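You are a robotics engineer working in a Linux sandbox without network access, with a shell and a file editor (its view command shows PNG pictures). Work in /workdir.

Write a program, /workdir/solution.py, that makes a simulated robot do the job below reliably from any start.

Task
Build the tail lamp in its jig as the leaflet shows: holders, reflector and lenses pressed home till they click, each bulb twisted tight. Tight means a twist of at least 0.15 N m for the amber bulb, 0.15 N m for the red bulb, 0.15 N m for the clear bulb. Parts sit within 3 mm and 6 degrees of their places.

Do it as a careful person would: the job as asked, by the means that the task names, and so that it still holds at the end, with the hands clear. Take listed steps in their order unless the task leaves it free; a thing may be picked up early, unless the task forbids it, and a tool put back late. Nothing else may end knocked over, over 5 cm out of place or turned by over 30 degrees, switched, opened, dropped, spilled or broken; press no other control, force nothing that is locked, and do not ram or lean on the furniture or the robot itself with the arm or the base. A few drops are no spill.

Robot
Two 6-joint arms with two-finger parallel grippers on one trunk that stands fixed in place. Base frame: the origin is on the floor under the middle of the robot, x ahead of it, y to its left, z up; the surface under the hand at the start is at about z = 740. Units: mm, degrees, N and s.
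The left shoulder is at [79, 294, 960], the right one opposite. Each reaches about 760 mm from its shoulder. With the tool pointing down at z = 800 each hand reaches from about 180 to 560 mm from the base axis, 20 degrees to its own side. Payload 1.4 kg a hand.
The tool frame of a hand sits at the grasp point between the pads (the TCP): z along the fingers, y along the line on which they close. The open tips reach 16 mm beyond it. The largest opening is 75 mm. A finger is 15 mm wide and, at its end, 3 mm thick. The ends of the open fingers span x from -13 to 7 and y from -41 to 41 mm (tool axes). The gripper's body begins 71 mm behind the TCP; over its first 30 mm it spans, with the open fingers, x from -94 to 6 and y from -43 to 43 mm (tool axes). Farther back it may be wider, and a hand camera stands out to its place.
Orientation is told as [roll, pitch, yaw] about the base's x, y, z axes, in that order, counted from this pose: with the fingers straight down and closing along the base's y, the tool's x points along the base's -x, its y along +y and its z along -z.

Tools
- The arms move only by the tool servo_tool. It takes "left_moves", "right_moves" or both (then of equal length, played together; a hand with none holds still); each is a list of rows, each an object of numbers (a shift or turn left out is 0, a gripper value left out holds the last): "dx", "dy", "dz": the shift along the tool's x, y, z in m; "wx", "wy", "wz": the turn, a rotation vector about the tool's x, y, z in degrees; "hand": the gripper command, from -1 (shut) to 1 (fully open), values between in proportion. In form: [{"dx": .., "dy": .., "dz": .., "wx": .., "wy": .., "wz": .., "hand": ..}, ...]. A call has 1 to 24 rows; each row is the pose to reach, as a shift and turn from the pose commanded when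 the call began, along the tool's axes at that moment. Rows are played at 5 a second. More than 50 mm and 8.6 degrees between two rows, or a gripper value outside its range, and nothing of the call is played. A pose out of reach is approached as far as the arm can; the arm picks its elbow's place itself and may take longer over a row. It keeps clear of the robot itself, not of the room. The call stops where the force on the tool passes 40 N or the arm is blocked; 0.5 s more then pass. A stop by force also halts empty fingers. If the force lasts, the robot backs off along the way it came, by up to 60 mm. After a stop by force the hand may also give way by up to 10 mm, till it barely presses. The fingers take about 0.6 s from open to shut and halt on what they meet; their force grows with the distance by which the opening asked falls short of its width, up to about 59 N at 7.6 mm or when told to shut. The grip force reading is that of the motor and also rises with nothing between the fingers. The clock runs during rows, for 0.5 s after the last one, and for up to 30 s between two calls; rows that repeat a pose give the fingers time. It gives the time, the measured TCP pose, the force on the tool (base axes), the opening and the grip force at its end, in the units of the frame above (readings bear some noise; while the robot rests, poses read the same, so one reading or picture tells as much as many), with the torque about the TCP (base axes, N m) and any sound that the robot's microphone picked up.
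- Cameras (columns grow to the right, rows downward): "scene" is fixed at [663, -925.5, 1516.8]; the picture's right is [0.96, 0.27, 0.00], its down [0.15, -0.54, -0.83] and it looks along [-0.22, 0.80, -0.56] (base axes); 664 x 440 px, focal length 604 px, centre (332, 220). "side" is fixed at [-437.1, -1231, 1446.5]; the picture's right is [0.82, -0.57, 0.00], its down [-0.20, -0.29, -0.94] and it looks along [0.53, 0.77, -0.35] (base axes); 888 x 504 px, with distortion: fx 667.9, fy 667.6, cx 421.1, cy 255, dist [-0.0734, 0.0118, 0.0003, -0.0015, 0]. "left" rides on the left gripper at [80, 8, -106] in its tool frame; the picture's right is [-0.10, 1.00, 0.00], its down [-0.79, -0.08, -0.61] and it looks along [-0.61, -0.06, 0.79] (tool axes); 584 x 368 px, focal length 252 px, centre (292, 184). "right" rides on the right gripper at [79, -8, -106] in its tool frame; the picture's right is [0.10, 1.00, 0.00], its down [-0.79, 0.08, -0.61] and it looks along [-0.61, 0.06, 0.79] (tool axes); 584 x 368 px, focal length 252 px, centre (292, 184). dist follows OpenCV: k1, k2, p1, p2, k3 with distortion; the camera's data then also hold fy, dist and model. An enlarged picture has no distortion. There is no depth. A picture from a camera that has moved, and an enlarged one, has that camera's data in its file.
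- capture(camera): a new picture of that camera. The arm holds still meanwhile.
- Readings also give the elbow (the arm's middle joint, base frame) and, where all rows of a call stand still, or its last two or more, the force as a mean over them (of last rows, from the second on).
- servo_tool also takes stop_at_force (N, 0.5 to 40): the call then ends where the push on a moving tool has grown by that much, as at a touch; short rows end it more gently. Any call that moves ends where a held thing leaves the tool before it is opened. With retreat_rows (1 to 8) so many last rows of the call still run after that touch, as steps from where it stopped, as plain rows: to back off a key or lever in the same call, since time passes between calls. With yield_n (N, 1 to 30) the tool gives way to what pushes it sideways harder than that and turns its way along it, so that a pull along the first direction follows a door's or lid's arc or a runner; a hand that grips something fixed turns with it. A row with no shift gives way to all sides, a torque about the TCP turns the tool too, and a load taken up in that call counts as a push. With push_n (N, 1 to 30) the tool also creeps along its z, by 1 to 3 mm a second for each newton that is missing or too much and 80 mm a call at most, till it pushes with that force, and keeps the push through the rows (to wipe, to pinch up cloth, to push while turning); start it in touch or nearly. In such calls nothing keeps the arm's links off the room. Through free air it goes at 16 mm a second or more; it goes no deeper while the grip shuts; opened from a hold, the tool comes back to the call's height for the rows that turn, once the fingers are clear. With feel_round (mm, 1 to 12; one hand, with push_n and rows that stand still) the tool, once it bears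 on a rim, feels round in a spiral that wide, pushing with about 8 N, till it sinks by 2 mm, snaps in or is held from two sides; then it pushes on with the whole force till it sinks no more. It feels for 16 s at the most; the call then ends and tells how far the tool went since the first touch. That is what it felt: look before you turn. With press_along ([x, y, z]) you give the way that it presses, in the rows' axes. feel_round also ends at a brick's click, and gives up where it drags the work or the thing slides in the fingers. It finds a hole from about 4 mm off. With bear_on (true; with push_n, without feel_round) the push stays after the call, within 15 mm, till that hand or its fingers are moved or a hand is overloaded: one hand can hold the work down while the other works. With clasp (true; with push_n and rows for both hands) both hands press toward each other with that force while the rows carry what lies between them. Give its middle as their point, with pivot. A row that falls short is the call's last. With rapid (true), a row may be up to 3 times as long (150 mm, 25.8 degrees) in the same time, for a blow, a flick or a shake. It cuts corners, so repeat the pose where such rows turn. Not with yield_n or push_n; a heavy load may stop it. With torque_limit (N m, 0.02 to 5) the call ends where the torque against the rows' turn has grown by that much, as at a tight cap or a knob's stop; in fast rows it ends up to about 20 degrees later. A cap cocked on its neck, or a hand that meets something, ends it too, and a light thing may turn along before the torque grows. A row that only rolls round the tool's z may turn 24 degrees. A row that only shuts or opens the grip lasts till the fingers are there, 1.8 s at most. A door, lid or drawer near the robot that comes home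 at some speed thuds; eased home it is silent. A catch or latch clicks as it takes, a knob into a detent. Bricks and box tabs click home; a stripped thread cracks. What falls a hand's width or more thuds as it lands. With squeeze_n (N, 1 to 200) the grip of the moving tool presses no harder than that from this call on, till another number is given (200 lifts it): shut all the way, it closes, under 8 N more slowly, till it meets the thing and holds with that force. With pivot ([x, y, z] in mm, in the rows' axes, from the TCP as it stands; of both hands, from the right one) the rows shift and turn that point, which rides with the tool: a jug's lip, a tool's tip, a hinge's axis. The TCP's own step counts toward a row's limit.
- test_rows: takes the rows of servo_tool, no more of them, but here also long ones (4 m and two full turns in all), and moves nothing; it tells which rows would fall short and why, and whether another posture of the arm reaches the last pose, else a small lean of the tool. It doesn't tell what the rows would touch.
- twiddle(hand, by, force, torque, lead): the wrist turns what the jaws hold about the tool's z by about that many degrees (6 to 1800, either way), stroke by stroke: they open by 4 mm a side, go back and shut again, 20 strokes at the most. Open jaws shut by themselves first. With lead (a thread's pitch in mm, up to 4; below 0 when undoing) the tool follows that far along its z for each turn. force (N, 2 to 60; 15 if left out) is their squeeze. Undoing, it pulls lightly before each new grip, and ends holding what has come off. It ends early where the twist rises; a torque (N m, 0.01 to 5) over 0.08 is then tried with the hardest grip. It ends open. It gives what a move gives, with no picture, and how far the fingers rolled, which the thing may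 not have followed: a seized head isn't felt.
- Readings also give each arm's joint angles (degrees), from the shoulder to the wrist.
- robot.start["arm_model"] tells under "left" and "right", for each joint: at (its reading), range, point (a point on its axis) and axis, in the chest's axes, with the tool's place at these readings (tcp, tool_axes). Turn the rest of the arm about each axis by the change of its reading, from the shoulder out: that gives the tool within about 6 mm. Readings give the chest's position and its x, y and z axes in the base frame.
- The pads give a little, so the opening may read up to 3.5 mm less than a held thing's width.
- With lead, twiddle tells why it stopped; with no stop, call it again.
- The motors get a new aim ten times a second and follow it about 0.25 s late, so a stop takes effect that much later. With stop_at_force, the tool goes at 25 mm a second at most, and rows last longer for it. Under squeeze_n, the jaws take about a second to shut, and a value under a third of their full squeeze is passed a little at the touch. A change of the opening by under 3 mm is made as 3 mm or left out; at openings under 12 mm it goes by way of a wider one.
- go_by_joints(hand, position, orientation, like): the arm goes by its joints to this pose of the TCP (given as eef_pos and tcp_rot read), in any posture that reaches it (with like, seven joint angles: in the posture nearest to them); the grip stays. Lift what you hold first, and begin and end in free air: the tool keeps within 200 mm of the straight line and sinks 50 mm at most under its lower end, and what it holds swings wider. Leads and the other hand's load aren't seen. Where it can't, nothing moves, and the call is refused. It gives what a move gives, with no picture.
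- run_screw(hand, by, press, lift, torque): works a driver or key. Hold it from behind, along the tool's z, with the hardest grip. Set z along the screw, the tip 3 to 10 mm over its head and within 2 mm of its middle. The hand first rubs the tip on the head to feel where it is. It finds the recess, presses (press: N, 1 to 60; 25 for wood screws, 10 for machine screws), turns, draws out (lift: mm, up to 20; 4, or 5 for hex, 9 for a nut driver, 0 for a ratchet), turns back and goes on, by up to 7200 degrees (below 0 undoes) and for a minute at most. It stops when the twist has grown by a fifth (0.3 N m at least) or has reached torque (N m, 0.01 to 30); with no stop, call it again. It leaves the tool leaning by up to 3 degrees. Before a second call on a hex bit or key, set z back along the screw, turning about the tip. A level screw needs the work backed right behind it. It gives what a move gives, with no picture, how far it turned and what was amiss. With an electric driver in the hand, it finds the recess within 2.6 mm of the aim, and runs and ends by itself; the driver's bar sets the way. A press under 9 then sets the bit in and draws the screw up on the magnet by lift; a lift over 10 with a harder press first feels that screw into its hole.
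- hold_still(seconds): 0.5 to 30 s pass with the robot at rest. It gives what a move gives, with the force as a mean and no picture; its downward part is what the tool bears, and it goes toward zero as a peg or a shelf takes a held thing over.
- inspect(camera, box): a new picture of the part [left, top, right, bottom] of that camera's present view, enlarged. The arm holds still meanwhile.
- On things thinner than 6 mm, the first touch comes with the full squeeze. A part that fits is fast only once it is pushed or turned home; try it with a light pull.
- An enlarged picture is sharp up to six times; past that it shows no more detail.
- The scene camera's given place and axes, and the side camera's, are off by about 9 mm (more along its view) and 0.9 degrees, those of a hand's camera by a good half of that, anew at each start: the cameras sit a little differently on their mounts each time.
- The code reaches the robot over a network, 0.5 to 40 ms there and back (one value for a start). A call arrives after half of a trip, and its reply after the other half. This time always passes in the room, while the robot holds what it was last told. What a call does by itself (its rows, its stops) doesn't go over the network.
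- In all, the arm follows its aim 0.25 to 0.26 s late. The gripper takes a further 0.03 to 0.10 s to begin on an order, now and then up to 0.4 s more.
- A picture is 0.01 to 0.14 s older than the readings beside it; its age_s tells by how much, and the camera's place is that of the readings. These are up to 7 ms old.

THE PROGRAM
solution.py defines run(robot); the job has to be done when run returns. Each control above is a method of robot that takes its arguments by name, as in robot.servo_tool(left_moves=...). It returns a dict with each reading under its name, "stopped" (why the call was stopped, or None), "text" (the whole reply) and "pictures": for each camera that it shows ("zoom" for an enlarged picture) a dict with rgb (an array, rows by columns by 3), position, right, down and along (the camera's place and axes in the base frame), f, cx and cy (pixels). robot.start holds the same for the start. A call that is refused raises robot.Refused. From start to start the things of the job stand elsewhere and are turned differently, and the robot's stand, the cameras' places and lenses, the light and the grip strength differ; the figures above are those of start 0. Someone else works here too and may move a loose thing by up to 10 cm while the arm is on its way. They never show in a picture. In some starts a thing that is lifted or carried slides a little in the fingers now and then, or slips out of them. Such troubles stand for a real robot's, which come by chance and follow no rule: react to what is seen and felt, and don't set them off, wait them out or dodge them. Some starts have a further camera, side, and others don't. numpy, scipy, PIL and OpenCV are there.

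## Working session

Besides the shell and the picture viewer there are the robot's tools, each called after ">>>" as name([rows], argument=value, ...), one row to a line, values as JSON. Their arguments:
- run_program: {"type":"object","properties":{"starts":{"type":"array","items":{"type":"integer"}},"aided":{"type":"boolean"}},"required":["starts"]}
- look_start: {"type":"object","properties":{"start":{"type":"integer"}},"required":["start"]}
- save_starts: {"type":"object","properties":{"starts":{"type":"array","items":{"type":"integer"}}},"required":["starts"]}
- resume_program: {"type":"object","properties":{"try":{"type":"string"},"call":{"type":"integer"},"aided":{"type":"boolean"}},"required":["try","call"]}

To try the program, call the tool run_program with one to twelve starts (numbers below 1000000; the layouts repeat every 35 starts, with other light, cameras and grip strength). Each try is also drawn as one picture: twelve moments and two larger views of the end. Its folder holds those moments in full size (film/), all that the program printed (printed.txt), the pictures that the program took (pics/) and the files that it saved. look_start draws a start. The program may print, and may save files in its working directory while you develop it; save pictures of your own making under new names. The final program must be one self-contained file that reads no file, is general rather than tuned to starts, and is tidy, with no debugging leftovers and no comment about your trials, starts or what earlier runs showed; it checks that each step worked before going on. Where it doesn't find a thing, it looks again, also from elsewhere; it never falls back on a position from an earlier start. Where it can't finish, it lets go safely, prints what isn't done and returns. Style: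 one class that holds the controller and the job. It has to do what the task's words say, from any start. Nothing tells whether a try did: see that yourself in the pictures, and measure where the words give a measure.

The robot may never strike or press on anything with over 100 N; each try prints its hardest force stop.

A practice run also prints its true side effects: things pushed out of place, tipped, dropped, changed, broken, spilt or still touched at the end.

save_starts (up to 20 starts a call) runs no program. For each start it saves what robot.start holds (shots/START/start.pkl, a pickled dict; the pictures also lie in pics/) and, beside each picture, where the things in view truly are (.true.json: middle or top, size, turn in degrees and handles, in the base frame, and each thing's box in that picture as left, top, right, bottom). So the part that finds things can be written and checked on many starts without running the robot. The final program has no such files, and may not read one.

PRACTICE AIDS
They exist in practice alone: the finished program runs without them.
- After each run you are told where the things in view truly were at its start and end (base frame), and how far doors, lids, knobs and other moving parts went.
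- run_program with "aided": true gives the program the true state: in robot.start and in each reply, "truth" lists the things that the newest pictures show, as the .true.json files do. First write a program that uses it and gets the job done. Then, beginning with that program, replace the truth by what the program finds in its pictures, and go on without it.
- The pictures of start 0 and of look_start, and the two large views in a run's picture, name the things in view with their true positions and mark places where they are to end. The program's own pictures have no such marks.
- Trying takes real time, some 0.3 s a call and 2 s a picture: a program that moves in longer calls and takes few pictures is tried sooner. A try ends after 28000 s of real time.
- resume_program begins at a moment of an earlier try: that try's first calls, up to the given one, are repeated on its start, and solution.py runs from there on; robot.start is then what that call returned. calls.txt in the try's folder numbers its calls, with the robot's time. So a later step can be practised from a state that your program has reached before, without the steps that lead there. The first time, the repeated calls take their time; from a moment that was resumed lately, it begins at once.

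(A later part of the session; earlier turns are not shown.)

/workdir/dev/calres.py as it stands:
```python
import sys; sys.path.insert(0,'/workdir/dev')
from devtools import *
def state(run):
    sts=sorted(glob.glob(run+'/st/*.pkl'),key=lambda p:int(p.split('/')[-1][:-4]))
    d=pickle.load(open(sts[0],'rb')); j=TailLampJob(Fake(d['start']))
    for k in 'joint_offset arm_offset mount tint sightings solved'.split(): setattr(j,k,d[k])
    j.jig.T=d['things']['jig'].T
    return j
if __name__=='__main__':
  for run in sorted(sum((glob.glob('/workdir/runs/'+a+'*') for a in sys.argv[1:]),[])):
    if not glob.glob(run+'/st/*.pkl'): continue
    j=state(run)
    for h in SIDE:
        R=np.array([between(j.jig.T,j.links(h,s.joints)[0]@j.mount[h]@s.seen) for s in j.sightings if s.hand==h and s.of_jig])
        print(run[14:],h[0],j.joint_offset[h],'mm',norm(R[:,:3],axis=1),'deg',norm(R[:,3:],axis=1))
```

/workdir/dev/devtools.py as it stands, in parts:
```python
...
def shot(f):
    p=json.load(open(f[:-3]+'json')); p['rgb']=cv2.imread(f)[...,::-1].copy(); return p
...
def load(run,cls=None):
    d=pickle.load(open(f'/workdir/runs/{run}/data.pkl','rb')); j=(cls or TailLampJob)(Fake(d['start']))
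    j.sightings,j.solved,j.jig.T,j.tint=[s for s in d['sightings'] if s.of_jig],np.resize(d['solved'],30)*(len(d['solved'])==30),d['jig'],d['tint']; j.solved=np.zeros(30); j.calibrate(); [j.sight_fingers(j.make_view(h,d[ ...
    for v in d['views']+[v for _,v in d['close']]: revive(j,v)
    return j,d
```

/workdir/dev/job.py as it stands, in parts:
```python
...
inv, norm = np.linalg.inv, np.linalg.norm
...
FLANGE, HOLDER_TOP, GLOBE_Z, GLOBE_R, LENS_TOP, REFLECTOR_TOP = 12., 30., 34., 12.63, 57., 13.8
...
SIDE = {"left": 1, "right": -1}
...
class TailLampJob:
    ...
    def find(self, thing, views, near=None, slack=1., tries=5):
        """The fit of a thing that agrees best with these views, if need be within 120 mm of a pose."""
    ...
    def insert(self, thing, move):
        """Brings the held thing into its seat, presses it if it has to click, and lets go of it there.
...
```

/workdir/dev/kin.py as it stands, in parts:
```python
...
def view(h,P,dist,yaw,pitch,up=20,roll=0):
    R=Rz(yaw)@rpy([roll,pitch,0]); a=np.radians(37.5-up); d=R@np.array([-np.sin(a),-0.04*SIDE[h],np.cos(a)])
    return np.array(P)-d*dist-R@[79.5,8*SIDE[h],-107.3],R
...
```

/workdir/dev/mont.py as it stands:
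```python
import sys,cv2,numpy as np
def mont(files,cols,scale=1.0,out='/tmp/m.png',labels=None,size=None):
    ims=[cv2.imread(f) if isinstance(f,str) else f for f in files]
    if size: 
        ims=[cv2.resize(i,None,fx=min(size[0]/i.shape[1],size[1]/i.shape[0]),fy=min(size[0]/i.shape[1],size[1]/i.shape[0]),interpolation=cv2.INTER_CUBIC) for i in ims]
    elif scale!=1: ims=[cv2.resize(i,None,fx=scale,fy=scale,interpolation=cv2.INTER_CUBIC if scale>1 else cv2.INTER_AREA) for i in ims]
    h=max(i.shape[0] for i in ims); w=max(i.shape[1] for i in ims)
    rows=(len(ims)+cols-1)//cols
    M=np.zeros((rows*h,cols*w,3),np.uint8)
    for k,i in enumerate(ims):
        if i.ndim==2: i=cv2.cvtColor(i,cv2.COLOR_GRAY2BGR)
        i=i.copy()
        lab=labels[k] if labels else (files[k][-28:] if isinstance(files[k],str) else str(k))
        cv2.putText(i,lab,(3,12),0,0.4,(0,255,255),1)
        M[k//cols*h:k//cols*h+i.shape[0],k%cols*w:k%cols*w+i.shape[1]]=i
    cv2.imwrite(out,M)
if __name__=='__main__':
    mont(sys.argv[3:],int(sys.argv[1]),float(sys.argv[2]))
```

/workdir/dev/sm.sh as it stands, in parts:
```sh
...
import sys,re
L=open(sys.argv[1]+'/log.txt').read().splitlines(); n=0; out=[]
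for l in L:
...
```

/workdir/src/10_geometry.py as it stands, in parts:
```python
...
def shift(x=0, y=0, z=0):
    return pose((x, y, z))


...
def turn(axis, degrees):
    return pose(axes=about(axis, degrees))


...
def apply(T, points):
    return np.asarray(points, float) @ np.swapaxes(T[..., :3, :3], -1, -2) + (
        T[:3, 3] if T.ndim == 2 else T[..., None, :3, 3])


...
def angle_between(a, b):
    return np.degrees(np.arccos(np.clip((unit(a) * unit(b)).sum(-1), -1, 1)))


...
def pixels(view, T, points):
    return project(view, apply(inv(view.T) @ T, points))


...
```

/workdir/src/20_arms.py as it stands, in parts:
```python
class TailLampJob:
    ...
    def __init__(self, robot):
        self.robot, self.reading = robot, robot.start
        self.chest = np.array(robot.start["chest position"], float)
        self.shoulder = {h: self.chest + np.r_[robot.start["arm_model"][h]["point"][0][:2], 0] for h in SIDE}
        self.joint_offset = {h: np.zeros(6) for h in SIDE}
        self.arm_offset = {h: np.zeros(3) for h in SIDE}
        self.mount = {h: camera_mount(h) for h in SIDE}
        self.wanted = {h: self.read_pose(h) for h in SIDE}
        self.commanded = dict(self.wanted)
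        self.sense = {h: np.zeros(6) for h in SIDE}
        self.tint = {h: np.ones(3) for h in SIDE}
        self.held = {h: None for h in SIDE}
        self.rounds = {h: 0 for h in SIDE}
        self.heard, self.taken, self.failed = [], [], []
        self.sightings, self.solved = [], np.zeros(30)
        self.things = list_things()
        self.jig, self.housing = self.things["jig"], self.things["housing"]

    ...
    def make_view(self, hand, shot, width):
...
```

View /tmp/m.png

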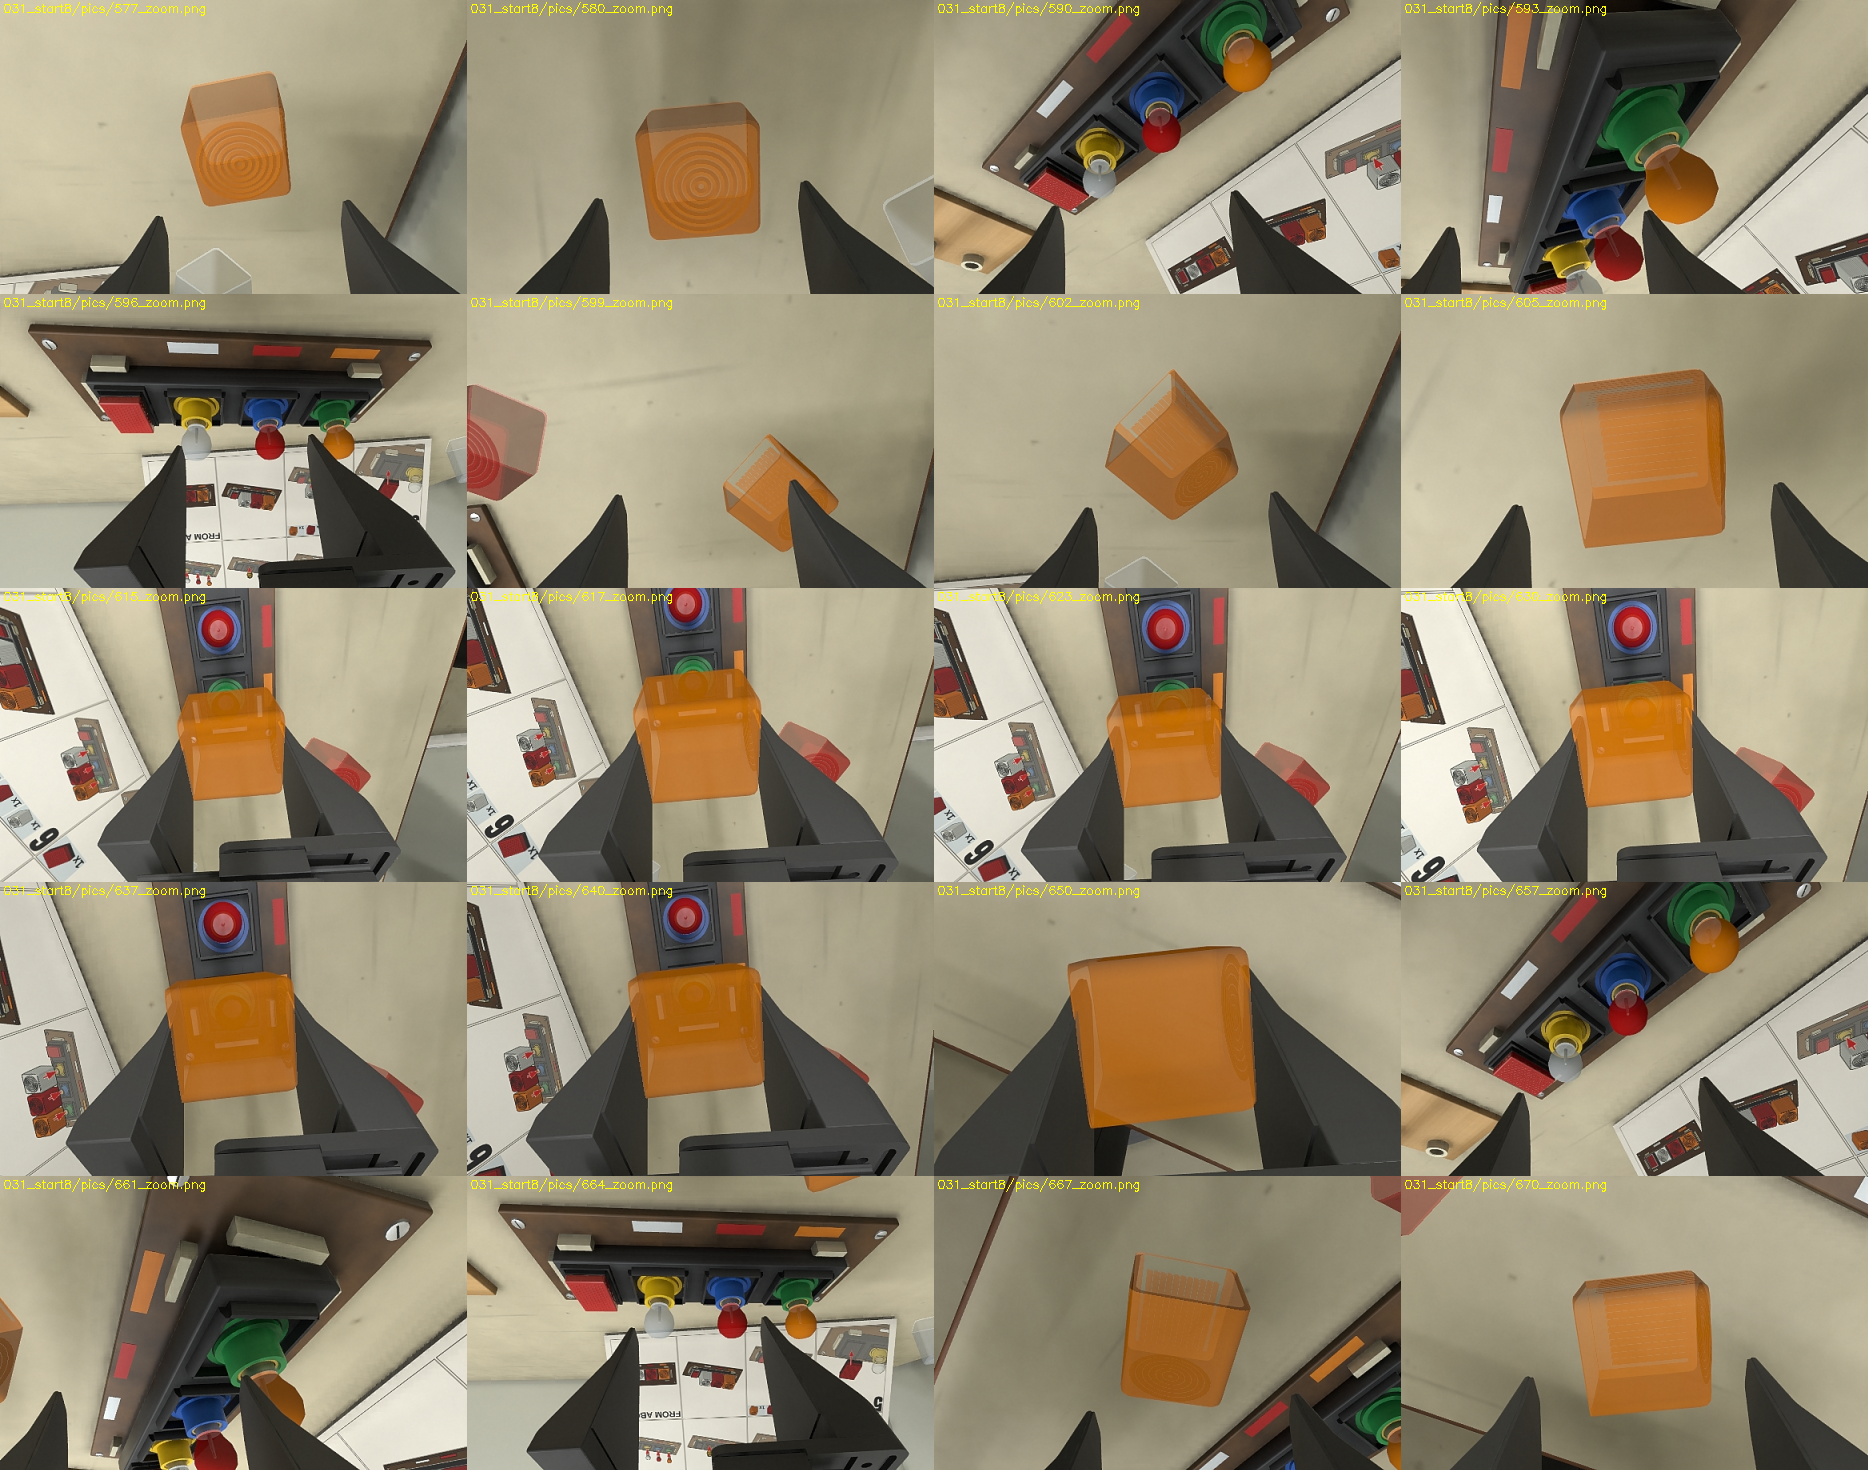

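```bash
cd /workdir; cat > dev/lensset.py <<'EOF'
import sys; sys.path.insert(0,'/workdir/dev')
from devtools import *
from calres import state
import re
out=[]
for run in sorted(sum((glob.glob('/workdir/runs/'+a+'*') for a in sys.argv[1:]),[])):
    if not glob.glob(run+'/st/*.pkl'): continue
    j=state(run); L=open(run+'/log.txt').read()
    ovs=sorted(glob.glob(run+'/pics/*_zoom.png'),key=lambda f:int(f.split('/')[-1].split('_')[0]))
    acc=[(m[1],np.array(m[2].split(),float),int(m[3])) for m in re.finditer(r'accept (\w+ lens) True q[\d.]+ at\[([^\]]*)\].*ttilt(\d+)',L)]
    seen=set()
    for f in ovs:
        p=shot(f); hand='left' if p.get('of',p.get('camera','left'))=='left' else 'right'
        best=None
        for name,at,tilt in acc[::-1]:
            d=at-np.array(p['position']); 
            if norm(d)<330 and angle_between(d,p['along'])<25: best=(name,at,tilt); break
        if not best or (best[0],f) in seen: continue
        for hand in SIDE:
            v=j.make_view(hand,p,75.)
            if abs(v.joints[0])<100 and v.joints[2]>15:
                th=j.things[best[0]]; th.T=None
                fit=j.find(th,[v],shift(*best[1][:2],740.),tries=2)
                if fit and fit.quality>.45 and norm(apply(fit.T,th.middle)-best[1])<25:
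                    out.append(dict(f=f,name=best[0],tilt=best[2],T=fit.T,vT=v.T,vf=v.f,centre=v.centre,mask=v.mask)); print(f[14:],best[0],best[2],hand,round(fit.quality,2),flush=True); break
pickle.dump(out,open('/tmp/lensset.pkl','wb'))
EOF
cat runs/031_start8/pics/580_zoom.json; OMP_NUM_THREADS=1 timeout 550 python3 dev/lensset.py 029 031 | tail -70
```

```text
{"position": [477.3, 397.2, 964.3], "right": [0.9924, 0.0139, -0.1223], "down": [0.0657, -0.9, 0.4309], "along": [-0.1041, -0.4357, -0.8941], "f": 473.2, "cx": 277.9, "cy": 296.7, "age_s": 0.024}029_start5/pics/507_zoom.png red lens 0 left 0.95
029_start5/pics/534_zoom.png clear lens 0 left 0.86
029_start5/pics/537_zoom.png clear lens 0 left 0.67
029_start6/pics/460_zoom.png amber lens 0 left 0.98
029_start6/pics/463_zoom.png amber lens 0 left 0.99
029_start6/pics/490_zoom.png red lens 0 left 0.98
029_start6/pics/493_zoom.png red lens 0 left 0.94
029_start6/pics/519_zoom.png clear lens 0 left 0.91
029_start6/pics/522_zoom.png clear lens 0 left 0.74
031_start10/pics/599_zoom.png red lens 0 left 0.96
031_start10/pics/602_zoom.png red lens 0 left 0.99
031_start10/pics/628_zoom.png clear lens 0 left 0.93
031_start10/pics/631_zoom.png clear lens 0 left 0.92
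031_start2/pics/400_zoom.png red lens 0 left 0.96
031_start2/pics/661_zoom.png red lens 0 left 0.54
031_start2/pics/691_zoom.png red lens 0 left 0.98
031_start2/pics/694_zoom.png red lens 0 left 0.99
031_start2/pics/725_zoom.png clear lens 0 left 0.95
031_start2/pics/728_zoom.png clear lens 0 left 0.83
031_start3/pics/685_zoom.png red lens 0 left 0.96
031_start3/pics/688_zoom.png red lens 0 left 0.6
031_start3/pics/715_zoom.png red lens 0 left 1.0
031_start3/pics/721_zoom.png red lens 0 left 0.99
031_start3/pics/759_zoom.png red lens 0 left 0.98
031_start3/pics/762_zoom.png red lens 0 left 0.99
031_start3/pics/806_zoom.png red lens 0 left 0.98
031_start3/pics/809_zoom.png red lens 0 left 0.98
031_start3/pics/852_zoom.png clear lens 0 left 0.86
031_start7/pics/240_zoom.png amber lens 0 left 0.9
031_start7/pics/276_zoom.png amber lens 0 right 0.99
031_start7/pics/353_zoom.png amber lens 0 left 0.47
031_start7/pics/626_zoom.png amber lens 0 left 1.0
031_start7/pics/688_zoom.png amber lens 90 left 0.63
031_start7/pics/691_zoom.png amber lens 90 left 0.67
031_start7/pics/694_zoom.png amber lens 90 left 0.72
031_start7/pics/738_zoom.png amber lens 90 left 0.74
031_start7/pics/741_zoom.png amber lens 90 left 0.58
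031_start7/pics/786_zoom.png amber lens 90 left 0.84
031_start7/pics/789_zoom.png amber lens 90 left 0.57
031_start7/pics/839_zoom.png amber lens 90 left 0.92
031_start7/pics/842_zoom.png amber lens 90 left 0.72
031_start7/pics/888_zoom.png amber lens 90 left 0.84
031_start7/pics/891_zoom.png amber lens 90 left 0.69
031_start7/pics/936_zoom.png amber lens 90 left 0.56
031_start7/pics/939_zoom.png amber lens 90 left 0.76
031_start8/pics/577_zoom.png amber lens 90 left 0.99
031_start8/pics/580_zoom.png amber lens 90 left 0.93
031_start8/pics/599_zoom.png amber lens 90 left 0.68
031_start8/pics/602_zoom.png amber lens 90 left 0.68
031_start8/pics/605_zoom.png amber lens 90 left 0.74
031_start8/pics/667_zoom.png amber lens 90 left 0.79
031_start8/pics/670_zoom.png amber lens 90 left 0.74
031_start8/pics/737_zoom.png amber lens 90 left 0.81
031_start8/pics/740_zoom.png amber lens 90 left 0.73
031_start8/pics/800_zoom.png amber lens 90 left 0.74
031_start8/pics/804_zoom.png amber lens 90 left 0.74
031_start8/pics/860_zoom.png amber lens 90 left 0.79
031_start8/pics/863_zoom.png amber lens 90 left 0.69
031_start8/pics/866_zoom.png amber lens 90 left 0.72
031_start8/pics/923_zoom.png amber lens 90 left 0.77
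031_start8/pics/926_zoom.png amber lens 90 left 0.8
031_start9/pics/506_zoom.png amber lens 0 right 0.98
031_start9/pics/544_zoom.png amber lens 0 right 0.52
031_start9/pics/612_zoom.png amber lens 0 left 0.94
031_start9/pics/656_zoom.png amber lens 0 left 0.98
031_start9/pics/659_zoom.png amber lens 0 left 0.99
031_start9/pics/685_zoom.png red lens 0 left 0.94
031_start9/pics/688_zoom.png red lens 0 left 0.99
031_start9/pics/715_zoom.png clear lens 0 left 0.87
031_start9/pics/718_zoom.png clear lens 0 left 0.73
```

```bash
cd /workdir; cat > /tmp/rect.py <<'EOF'
import sys; sys.path.insert(0,'/workdir/dev')
from devtools import *
S=pickle.load(open('/tmp/lensset.pkl','rb')); ims=[]
g=np.arange(-32,32.01,.25); x,y=np.meshgrid(g,g)
pick=[s for s in S if s['tilt']==0][::4][:16]
prof=[]
for s in pick:
    v=Record(T=s['vT'],f=s['vf'],centre=s['centre']); rgb=cv2.imread(s['f'])
    u=pixels(v,s['T'],np.stack([x,y,0*x+57],-1)).astype(np.float32)
    R=cv2.remap(rgb,u,None,cv2.INTER_CUBIC); L=np.log(R.astype(np.float32)+8).mean(2); B=cv2.GaussianBlur(L,(0,0),1.5)-cv2.GaussianBlur(L,(0,0),8)
    ims.append(np.vstack([R,np.repeat(np.clip(128+B*1500,0,255).astype(np.uint8)[...,None],3,2)]))
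    best=[]
    for per in np.arange(2.8,4.3,.05):
        r=np.hypot(x,y)[24:-24,24:-24]; w=(r<23)
        m=np.hypot(*(cv2.matchTemplate(B,(w*f(2*np.pi*r/per)).astype(np.float32),cv2.TM_CCORR) for f in (np.cos,np.sin)))/w.sum()
        best.append((m.max(),per))
    print(s['f'][14:],s['name'],'%.4f %.2f'%max(best))
cv2.imwrite('/tmp/m.png',np.vstack([np.hstack(ims[:7]),np.hstack(ims[7:14])]))
EOF
python3 /tmp/rect.py
```

```text
029_start0/pics/163_zoom.png red lens 0.0118 4.05
029_start0/pics/345_zoom.png red lens 0.0200 4.05
029_start0/pics/456_zoom.png red lens 0.0168 3.95
029_start0/pics/520_zoom.png red lens 0.0320 3.95
029_start3/pics/777_zoom.png red lens 0.0150 3.95
029_start4/pics/194_zoom.png amber lens 0.0055 4.25
029_start4/pics/402_zoom.png amber lens 0.0055 4.20
029_start4/pics/563_zoom.png amber lens 0.0162 3.95
029_start4/pics/628_zoom.png clear lens 0.0148 3.95
029_start5/pics/507_zoom.png red lens 0.0303 3.95
029_start6/pics/463_zoom.png amber lens 0.0195 4.00
029_start6/pics/522_zoom.png clear lens 0.0099 4.00
031_start10/pics/631_zoom.png clear lens 0.0149 4.00
031_start2/pics/694_zoom.png red lens 0.0298 4.00
031_start3/pics/688_zoom.png red lens 0.0000 4.25
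031_start3/pics/762_zoom.png red lens 0.0314 4.00
```

View /tmp/m.png

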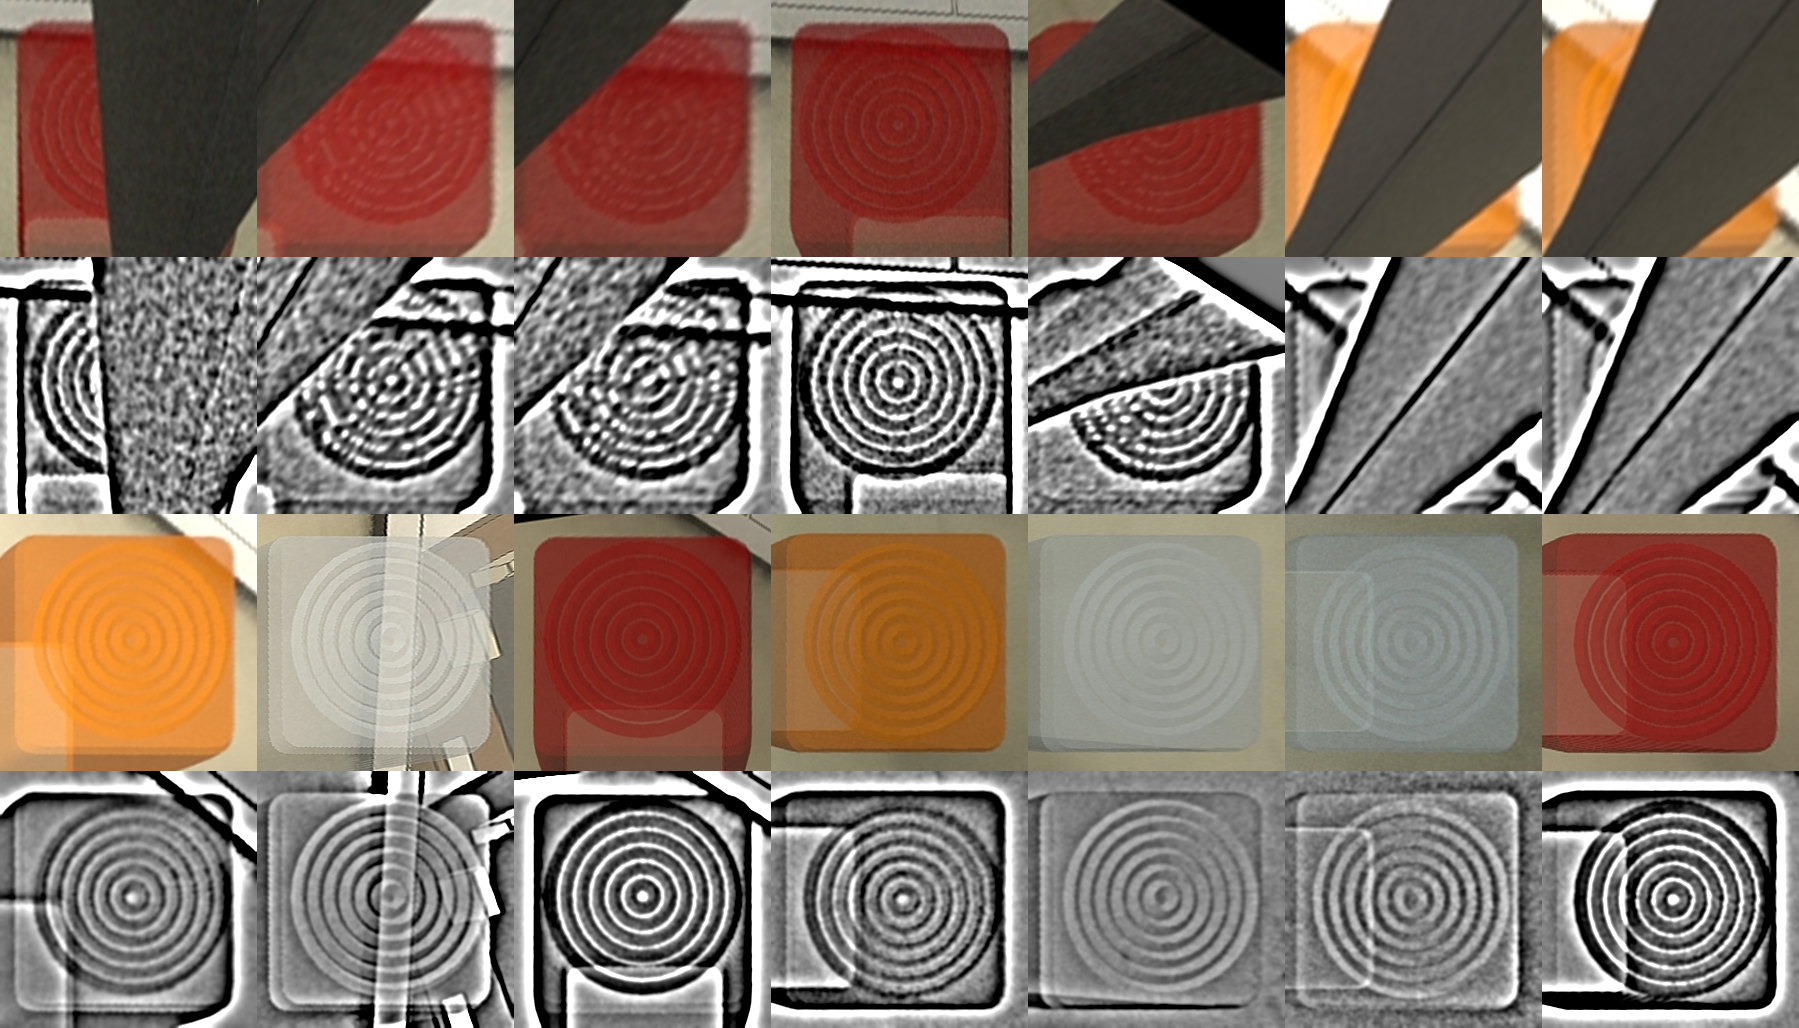

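```bash
cd /workdir; cat > /tmp/rect2.py <<'EOF'
import sys; sys.path.insert(0,'/workdir/dev')
from devtools import *
S=pickle.load(open('/tmp/lensset.pkl','rb'))
def rings(view,T):
    x,y=np.meshgrid(*2*[np.arange(-28,28.1,.5)])
    u=pixels(view,T,np.stack([x,y,0*x+LENS_TOP-1],-1)).astype(np.float32)
    flat=cv2.remap(np.log(view.smooth+8).mean(2),u,None,cv2.INTER_LINEAR,borderMode=cv2.BORDER_REPLICATE)
    band=cv2.GaussianBlur(flat,(0,0),1)-cv2.GaussianBlur(flat,(0,0),2.5)
    band/=np.sqrt(cv2.GaussianBlur(band**2,(0,0),4))+.001
    r=np.hypot(x,y)[10:-10,10:-10]; w=(r<23)&(r>3)
    return np.hypot(*(cv2.matchTemplate(band,(w*f(2*np.pi*r/4)).astype(np.float32),cv2.TM_CCORR) for f in (np.cos,np.sin))).max()/w.sum()
m=np.array([0,0,28.5])
faces=[np.eye(4),turn(1,180)]+[turn(2,a)@turn(1,90) for a in (0,90,180,270)]
for s in S:
    rgb=cv2.imread(s['f']); v=Record(T=s['vT'],f=s['vf'],centre=s['centre'],smooth=cv2.GaussianBlur(rgb.astype(np.float32),(0,0),.6+s['vf']/2000))
    sc=np.array([rings(v,s['T']@shift(*m)@F@shift(*-m)) for F in faces])
    print(s['f'][14:],s['name'],s['tilt'],(sc*100).round().astype(int), sc.argmax(), '%.1f'%(np.sort(sc)[-1]/np.sort(sc)[-2]))
EOF
python3 /tmp/rect2.py | sed 's/pics\///;s/_zoom.png//' | awk '{printf "%s | ", $0; if (NR%2==0) print ""}'
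```

```text
029_start0/163 red lens 0 [19  7  4  6  7 12] 0 1.5 | 029_start0/200 red lens 0 [23  6  5  6  4 14] 0 1.6 | 
029_start0/235 red lens 0 [23  7  8  6  7  7] 0 2.7 | 029_start0/270 red lens 0 [17  6 15  4  6  6] 0 1.1 | 
029_start0/345 red lens 0 [27  7  7  8  5  6] 0 3.5 | 029_start0/366 red lens 0 [9 5 6 4 6 4] 0 1.6 | 
029_start0/375 red lens 0 [30  7  7  6  7  5] 0 4.3 | 029_start0/392 red lens 0 [16  7 18  6  5  5] 2 1.1 | 
029_start0/456 red lens 0 [24  8  8  6  9  7] 0 2.7 | 029_start0/469 red lens 0 [20  9  9  5  5  6] 0 2.2 | 
029_start0/485 red lens 0 [23  8  7  6  8  6] 0 2.8 | 029_start0/517 red lens 0 [20  8  6  6  7 14] 0 1.4 | 
029_start0/520 red lens 0 [53  7  5  8  8 16] 0 3.2 | 029_start0/523 red lens 0 [52  7 19  6  6  6] 0 2.7 | 
029_start0/550 clear lens 0 [52  4  7  5  6  5] 0 7.8 | 029_start0/553 clear lens 0 [50  6  7  8  7  8] 0 5.9 | 
029_start3/777 red lens 0 [22  7  7  7  8  6] 0 2.7 | 029_start3/873 red lens 0 [52  5  7  8  6  8] 0 6.4 | 
029_start3/1864 red lens 0 [55  7  8  7  7  7] 0 7.0 | 029_start4/163 amber lens 0 [5 4 6 3 4 5] 2 1.2 | 
029_start4/194 amber lens 0 [5 4 5 3 4 4] 2 1.1 | 029_start4/262 amber lens 0 [6 4 5 4 4 5] 0 1.1 | 
029_start4/293 amber lens 0 [6 4 4 3 5 6] 5 1.1 | 029_start4/349 amber lens 0 [22  5  4  6  5  6] 0 3.4 | 
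029_start4/402 amber lens 0 [5 5 5 6 4 5] 3 1.2 | 029_start4/477 amber lens 0 [5 5 5 3 4 4] 0 1.0 | 
029_start4/520 amber lens 0 [5 3 5 5 4 4] 2 1.0 | 029_start4/560 amber lens 0 [8 4 5 4 6 4] 0 1.4 | 
029_start4/563 amber lens 0 [56  6  8  5  6  5] 0 6.6 | 029_start4/566 clear lens 0 [4 5 3 3 3 4] 1 1.1 | 
029_start4/595 clear lens 0 [27  5  5  6  5  6] 0 4.4 | 029_start4/624 clear lens 0 [54  7 11  6  8  6] 0 4.7 | 
029_start4/628 clear lens 0 [49  7  8  7  6  7] 0 6.3 | 029_start4/632 clear lens 0 [51  7 19  3  6  4] 0 2.7 | 
029_start5/477 amber lens 0 [57  4  6  6  5  5] 0 9.8 | 029_start5/503 red lens 0 [58  8  5  8  7 17] 0 3.5 | 
029_start5/507 red lens 0 [58  6  4  6  5 21] 0 2.7 | 029_start5/534 clear lens 0 [54  4  4  3  5  4] 0 10.8 | 
029_start5/537 clear lens 0 [50  4  4  6  6 11] 0 4.7 | 029_start6/460 amber lens 0 [55  8  9  6  6  6] 0 6.4 | 
029_start6/463 amber lens 0 [57  7 12  6  6  6] 0 4.7 | 029_start6/490 red lens 0 [57  5  7  5  6  6] 0 8.4 | 
029_start6/493 red lens 0 [59  6 19  5  7  6] 0 3.1 | 029_start6/519 clear lens 0 [49  4  4  6  6  5] 0 7.9 | 
029_start6/522 clear lens 0 [51  4  9  5  8  5] 0 5.7 | 031_start10/599 red lens 0 [55  6  5  8  6  5] 0 6.9 | 
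031_start10/602 red lens 0 [54  7 21  8  6  6] 0 2.6 | 031_start10/628 clear lens 0 [54  5  6  7  6  7] 0 7.6 | 
031_start10/631 clear lens 0 [55  6 11  3  8  6] 0 5.0 | 031_start2/400 red lens 0 [7 5 6 5 8 6] 4 1.1 | 
031_start2/661 red lens 0 [14  5  6  5  5  6] 0 2.3 | 031_start2/691 red lens 0 [58  6  6  5  6  5] 0 9.4 | 
031_start2/694 red lens 0 [56  6 12  6  5  5] 0 4.6 | 031_start2/725 clear lens 0 [49  4  6  6  4  5] 0 8.3 | 
031_start2/728 clear lens 0 [54  7 17  5  5  7] 0 3.1 | 031_start3/685 red lens 0 [25  9  7  5  6  8] 0 2.7 | 
031_start3/688 red lens 0 [4 6 7 6 6 8] 5 1.2 | 031_start3/715 red lens 0 [51  8  6  6  7  8] 0 6.2 | 
031_start3/721 red lens 0 [53  7  7  7  7  7] 0 7.2 | 031_start3/759 red lens 0 [56  6  8  8  5  6] 0 6.6 | 
031_start3/762 red lens 0 [58  5  6  7  6 11] 0 5.3 | 031_start3/806 red lens 0 [55  5  6  4  6  6] 0 9.0 | 
031_start3/809 red lens 0 [54  9 14  5  8  6] 0 4.0 | 031_start3/852 clear lens 0 [49  6  6  6  4  6] 0 7.6 | 
031_start7/240 amber lens 0 [50  6  5  4  6  4] 0 7.8 | 031_start7/276 amber lens 0 [18  5  6  6  5  6] 0 2.8 | 
031_start7/353 amber lens 0 [5 7 5 3 6 4] 1 1.1 | 031_start7/626 amber lens 0 [30  6  8  5  5  6] 0 4.0 | 
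031_start7/688 amber lens 90 [ 6  9  5  6 28  7] 4 3.2 | 031_start7/691 amber lens 90 [7 8 5 9 6 7] 3 1.0 | 
031_start7/694 amber lens 90 [ 8 12  5  8 16  7] 4 1.3 | 031_start7/738 amber lens 90 [ 9 10  4  3  7  5] 1 1.0 | 
031_start7/741 amber lens 90 [ 7  8  4  7 14  6] 4 1.7 | 031_start7/786 amber lens 90 [ 9 12  5  5  4 26] 5 2.2 | 
031_start7/789 amber lens 90 [12  6  6  6  4 58] 5 5.0 | 031_start7/839 amber lens 90 [ 8 11 24  5  3  6] 2 2.1 | 
031_start7/842 amber lens 90 [7 8 9 5 5 8] 2 1.1 | 031_start7/888 amber lens 90 [ 8 11  7  5  3  6] 1 1.3 | 
031_start7/891 amber lens 90 [ 8  6  6 54  6  6] 3 7.0 | 031_start7/936 amber lens 90 [ 7 10  5  4  5  5] 1 1.5 | 
031_start7/939 amber lens 90 [ 7 10  7  6 37  7] 4 3.7 | 031_start8/577 amber lens 90 [59  3  6  5  5  6] 0 9.2 | 
031_start8/580 amber lens 90 [58  3  4  5  4  5] 0 10.5 | 031_start8/599 amber lens 90 [ 8 12 14  5  6  4] 2 1.2 | 
031_start8/602 amber lens 90 [ 5 11 47  7  5  7] 2 4.1 | 031_start8/605 amber lens 90 [ 8 10 15  3  4  6] 2 1.6 | 
031_start8/667 amber lens 90 [ 5 12  4  7  8 55] 5 4.6 | 031_start8/670 amber lens 90 [ 7 11  7  4  5  9] 1 1.2 | 
031_start8/737 amber lens 90 [ 7 11  8  7  6 55] 5 4.9 | 031_start8/740 amber lens 90 [ 7 13  6  5  5 11] 1 1.2 | 
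031_start8/800 amber lens 90 [ 5 12  5  6  8 57] 5 4.7 | 031_start8/804 amber lens 90 [ 6 12  7  5  6  8] 1 1.4 | 
031_start8/860 amber lens 90 [ 7 11  7  6  4 52] 5 4.8 | 031_start8/863 amber lens 90 [ 6 10  7  4  5 38] 5 4.0 | 
031_start8/866 amber lens 90 [ 8 10  6  4 10  9] 1 1.0 | 031_start8/923 amber lens 90 [ 7 11  5 44  6  6] 3 4.0 | 
031_start8/926 amber lens 90 [ 8 13  7  5  6  3] 1 1.7 | 031_start9/506 amber lens 0 [5 6 5 7 5 5] 3 1.1 | 
031_start9/544 amber lens 0 [6 5 4 5 6 5] 0 1.1 | 031_start9/612 amber lens 0 [49  7 13  4  5  4] 0 3.9 | 
031_start9/656 amber lens 0 [56  5  4  8  7  3] 0 6.9 | 031_start9/659 amber lens 0 [58  4  4  5  4  6] 0 9.0 | 
031_start9/685 red lens 0 [57  3  5  4  6  7] 0 8.3 | 031_start9/688 red lens 0 [59  3  6  5  5  6] 0 9.2 | 
031_start9/715 clear lens 0 [52  5  3  7  4  3] 0 8.0 | 031_start9/718 clear lens 0 [50  5  5  6  3 11] 0 4.7 | 
```

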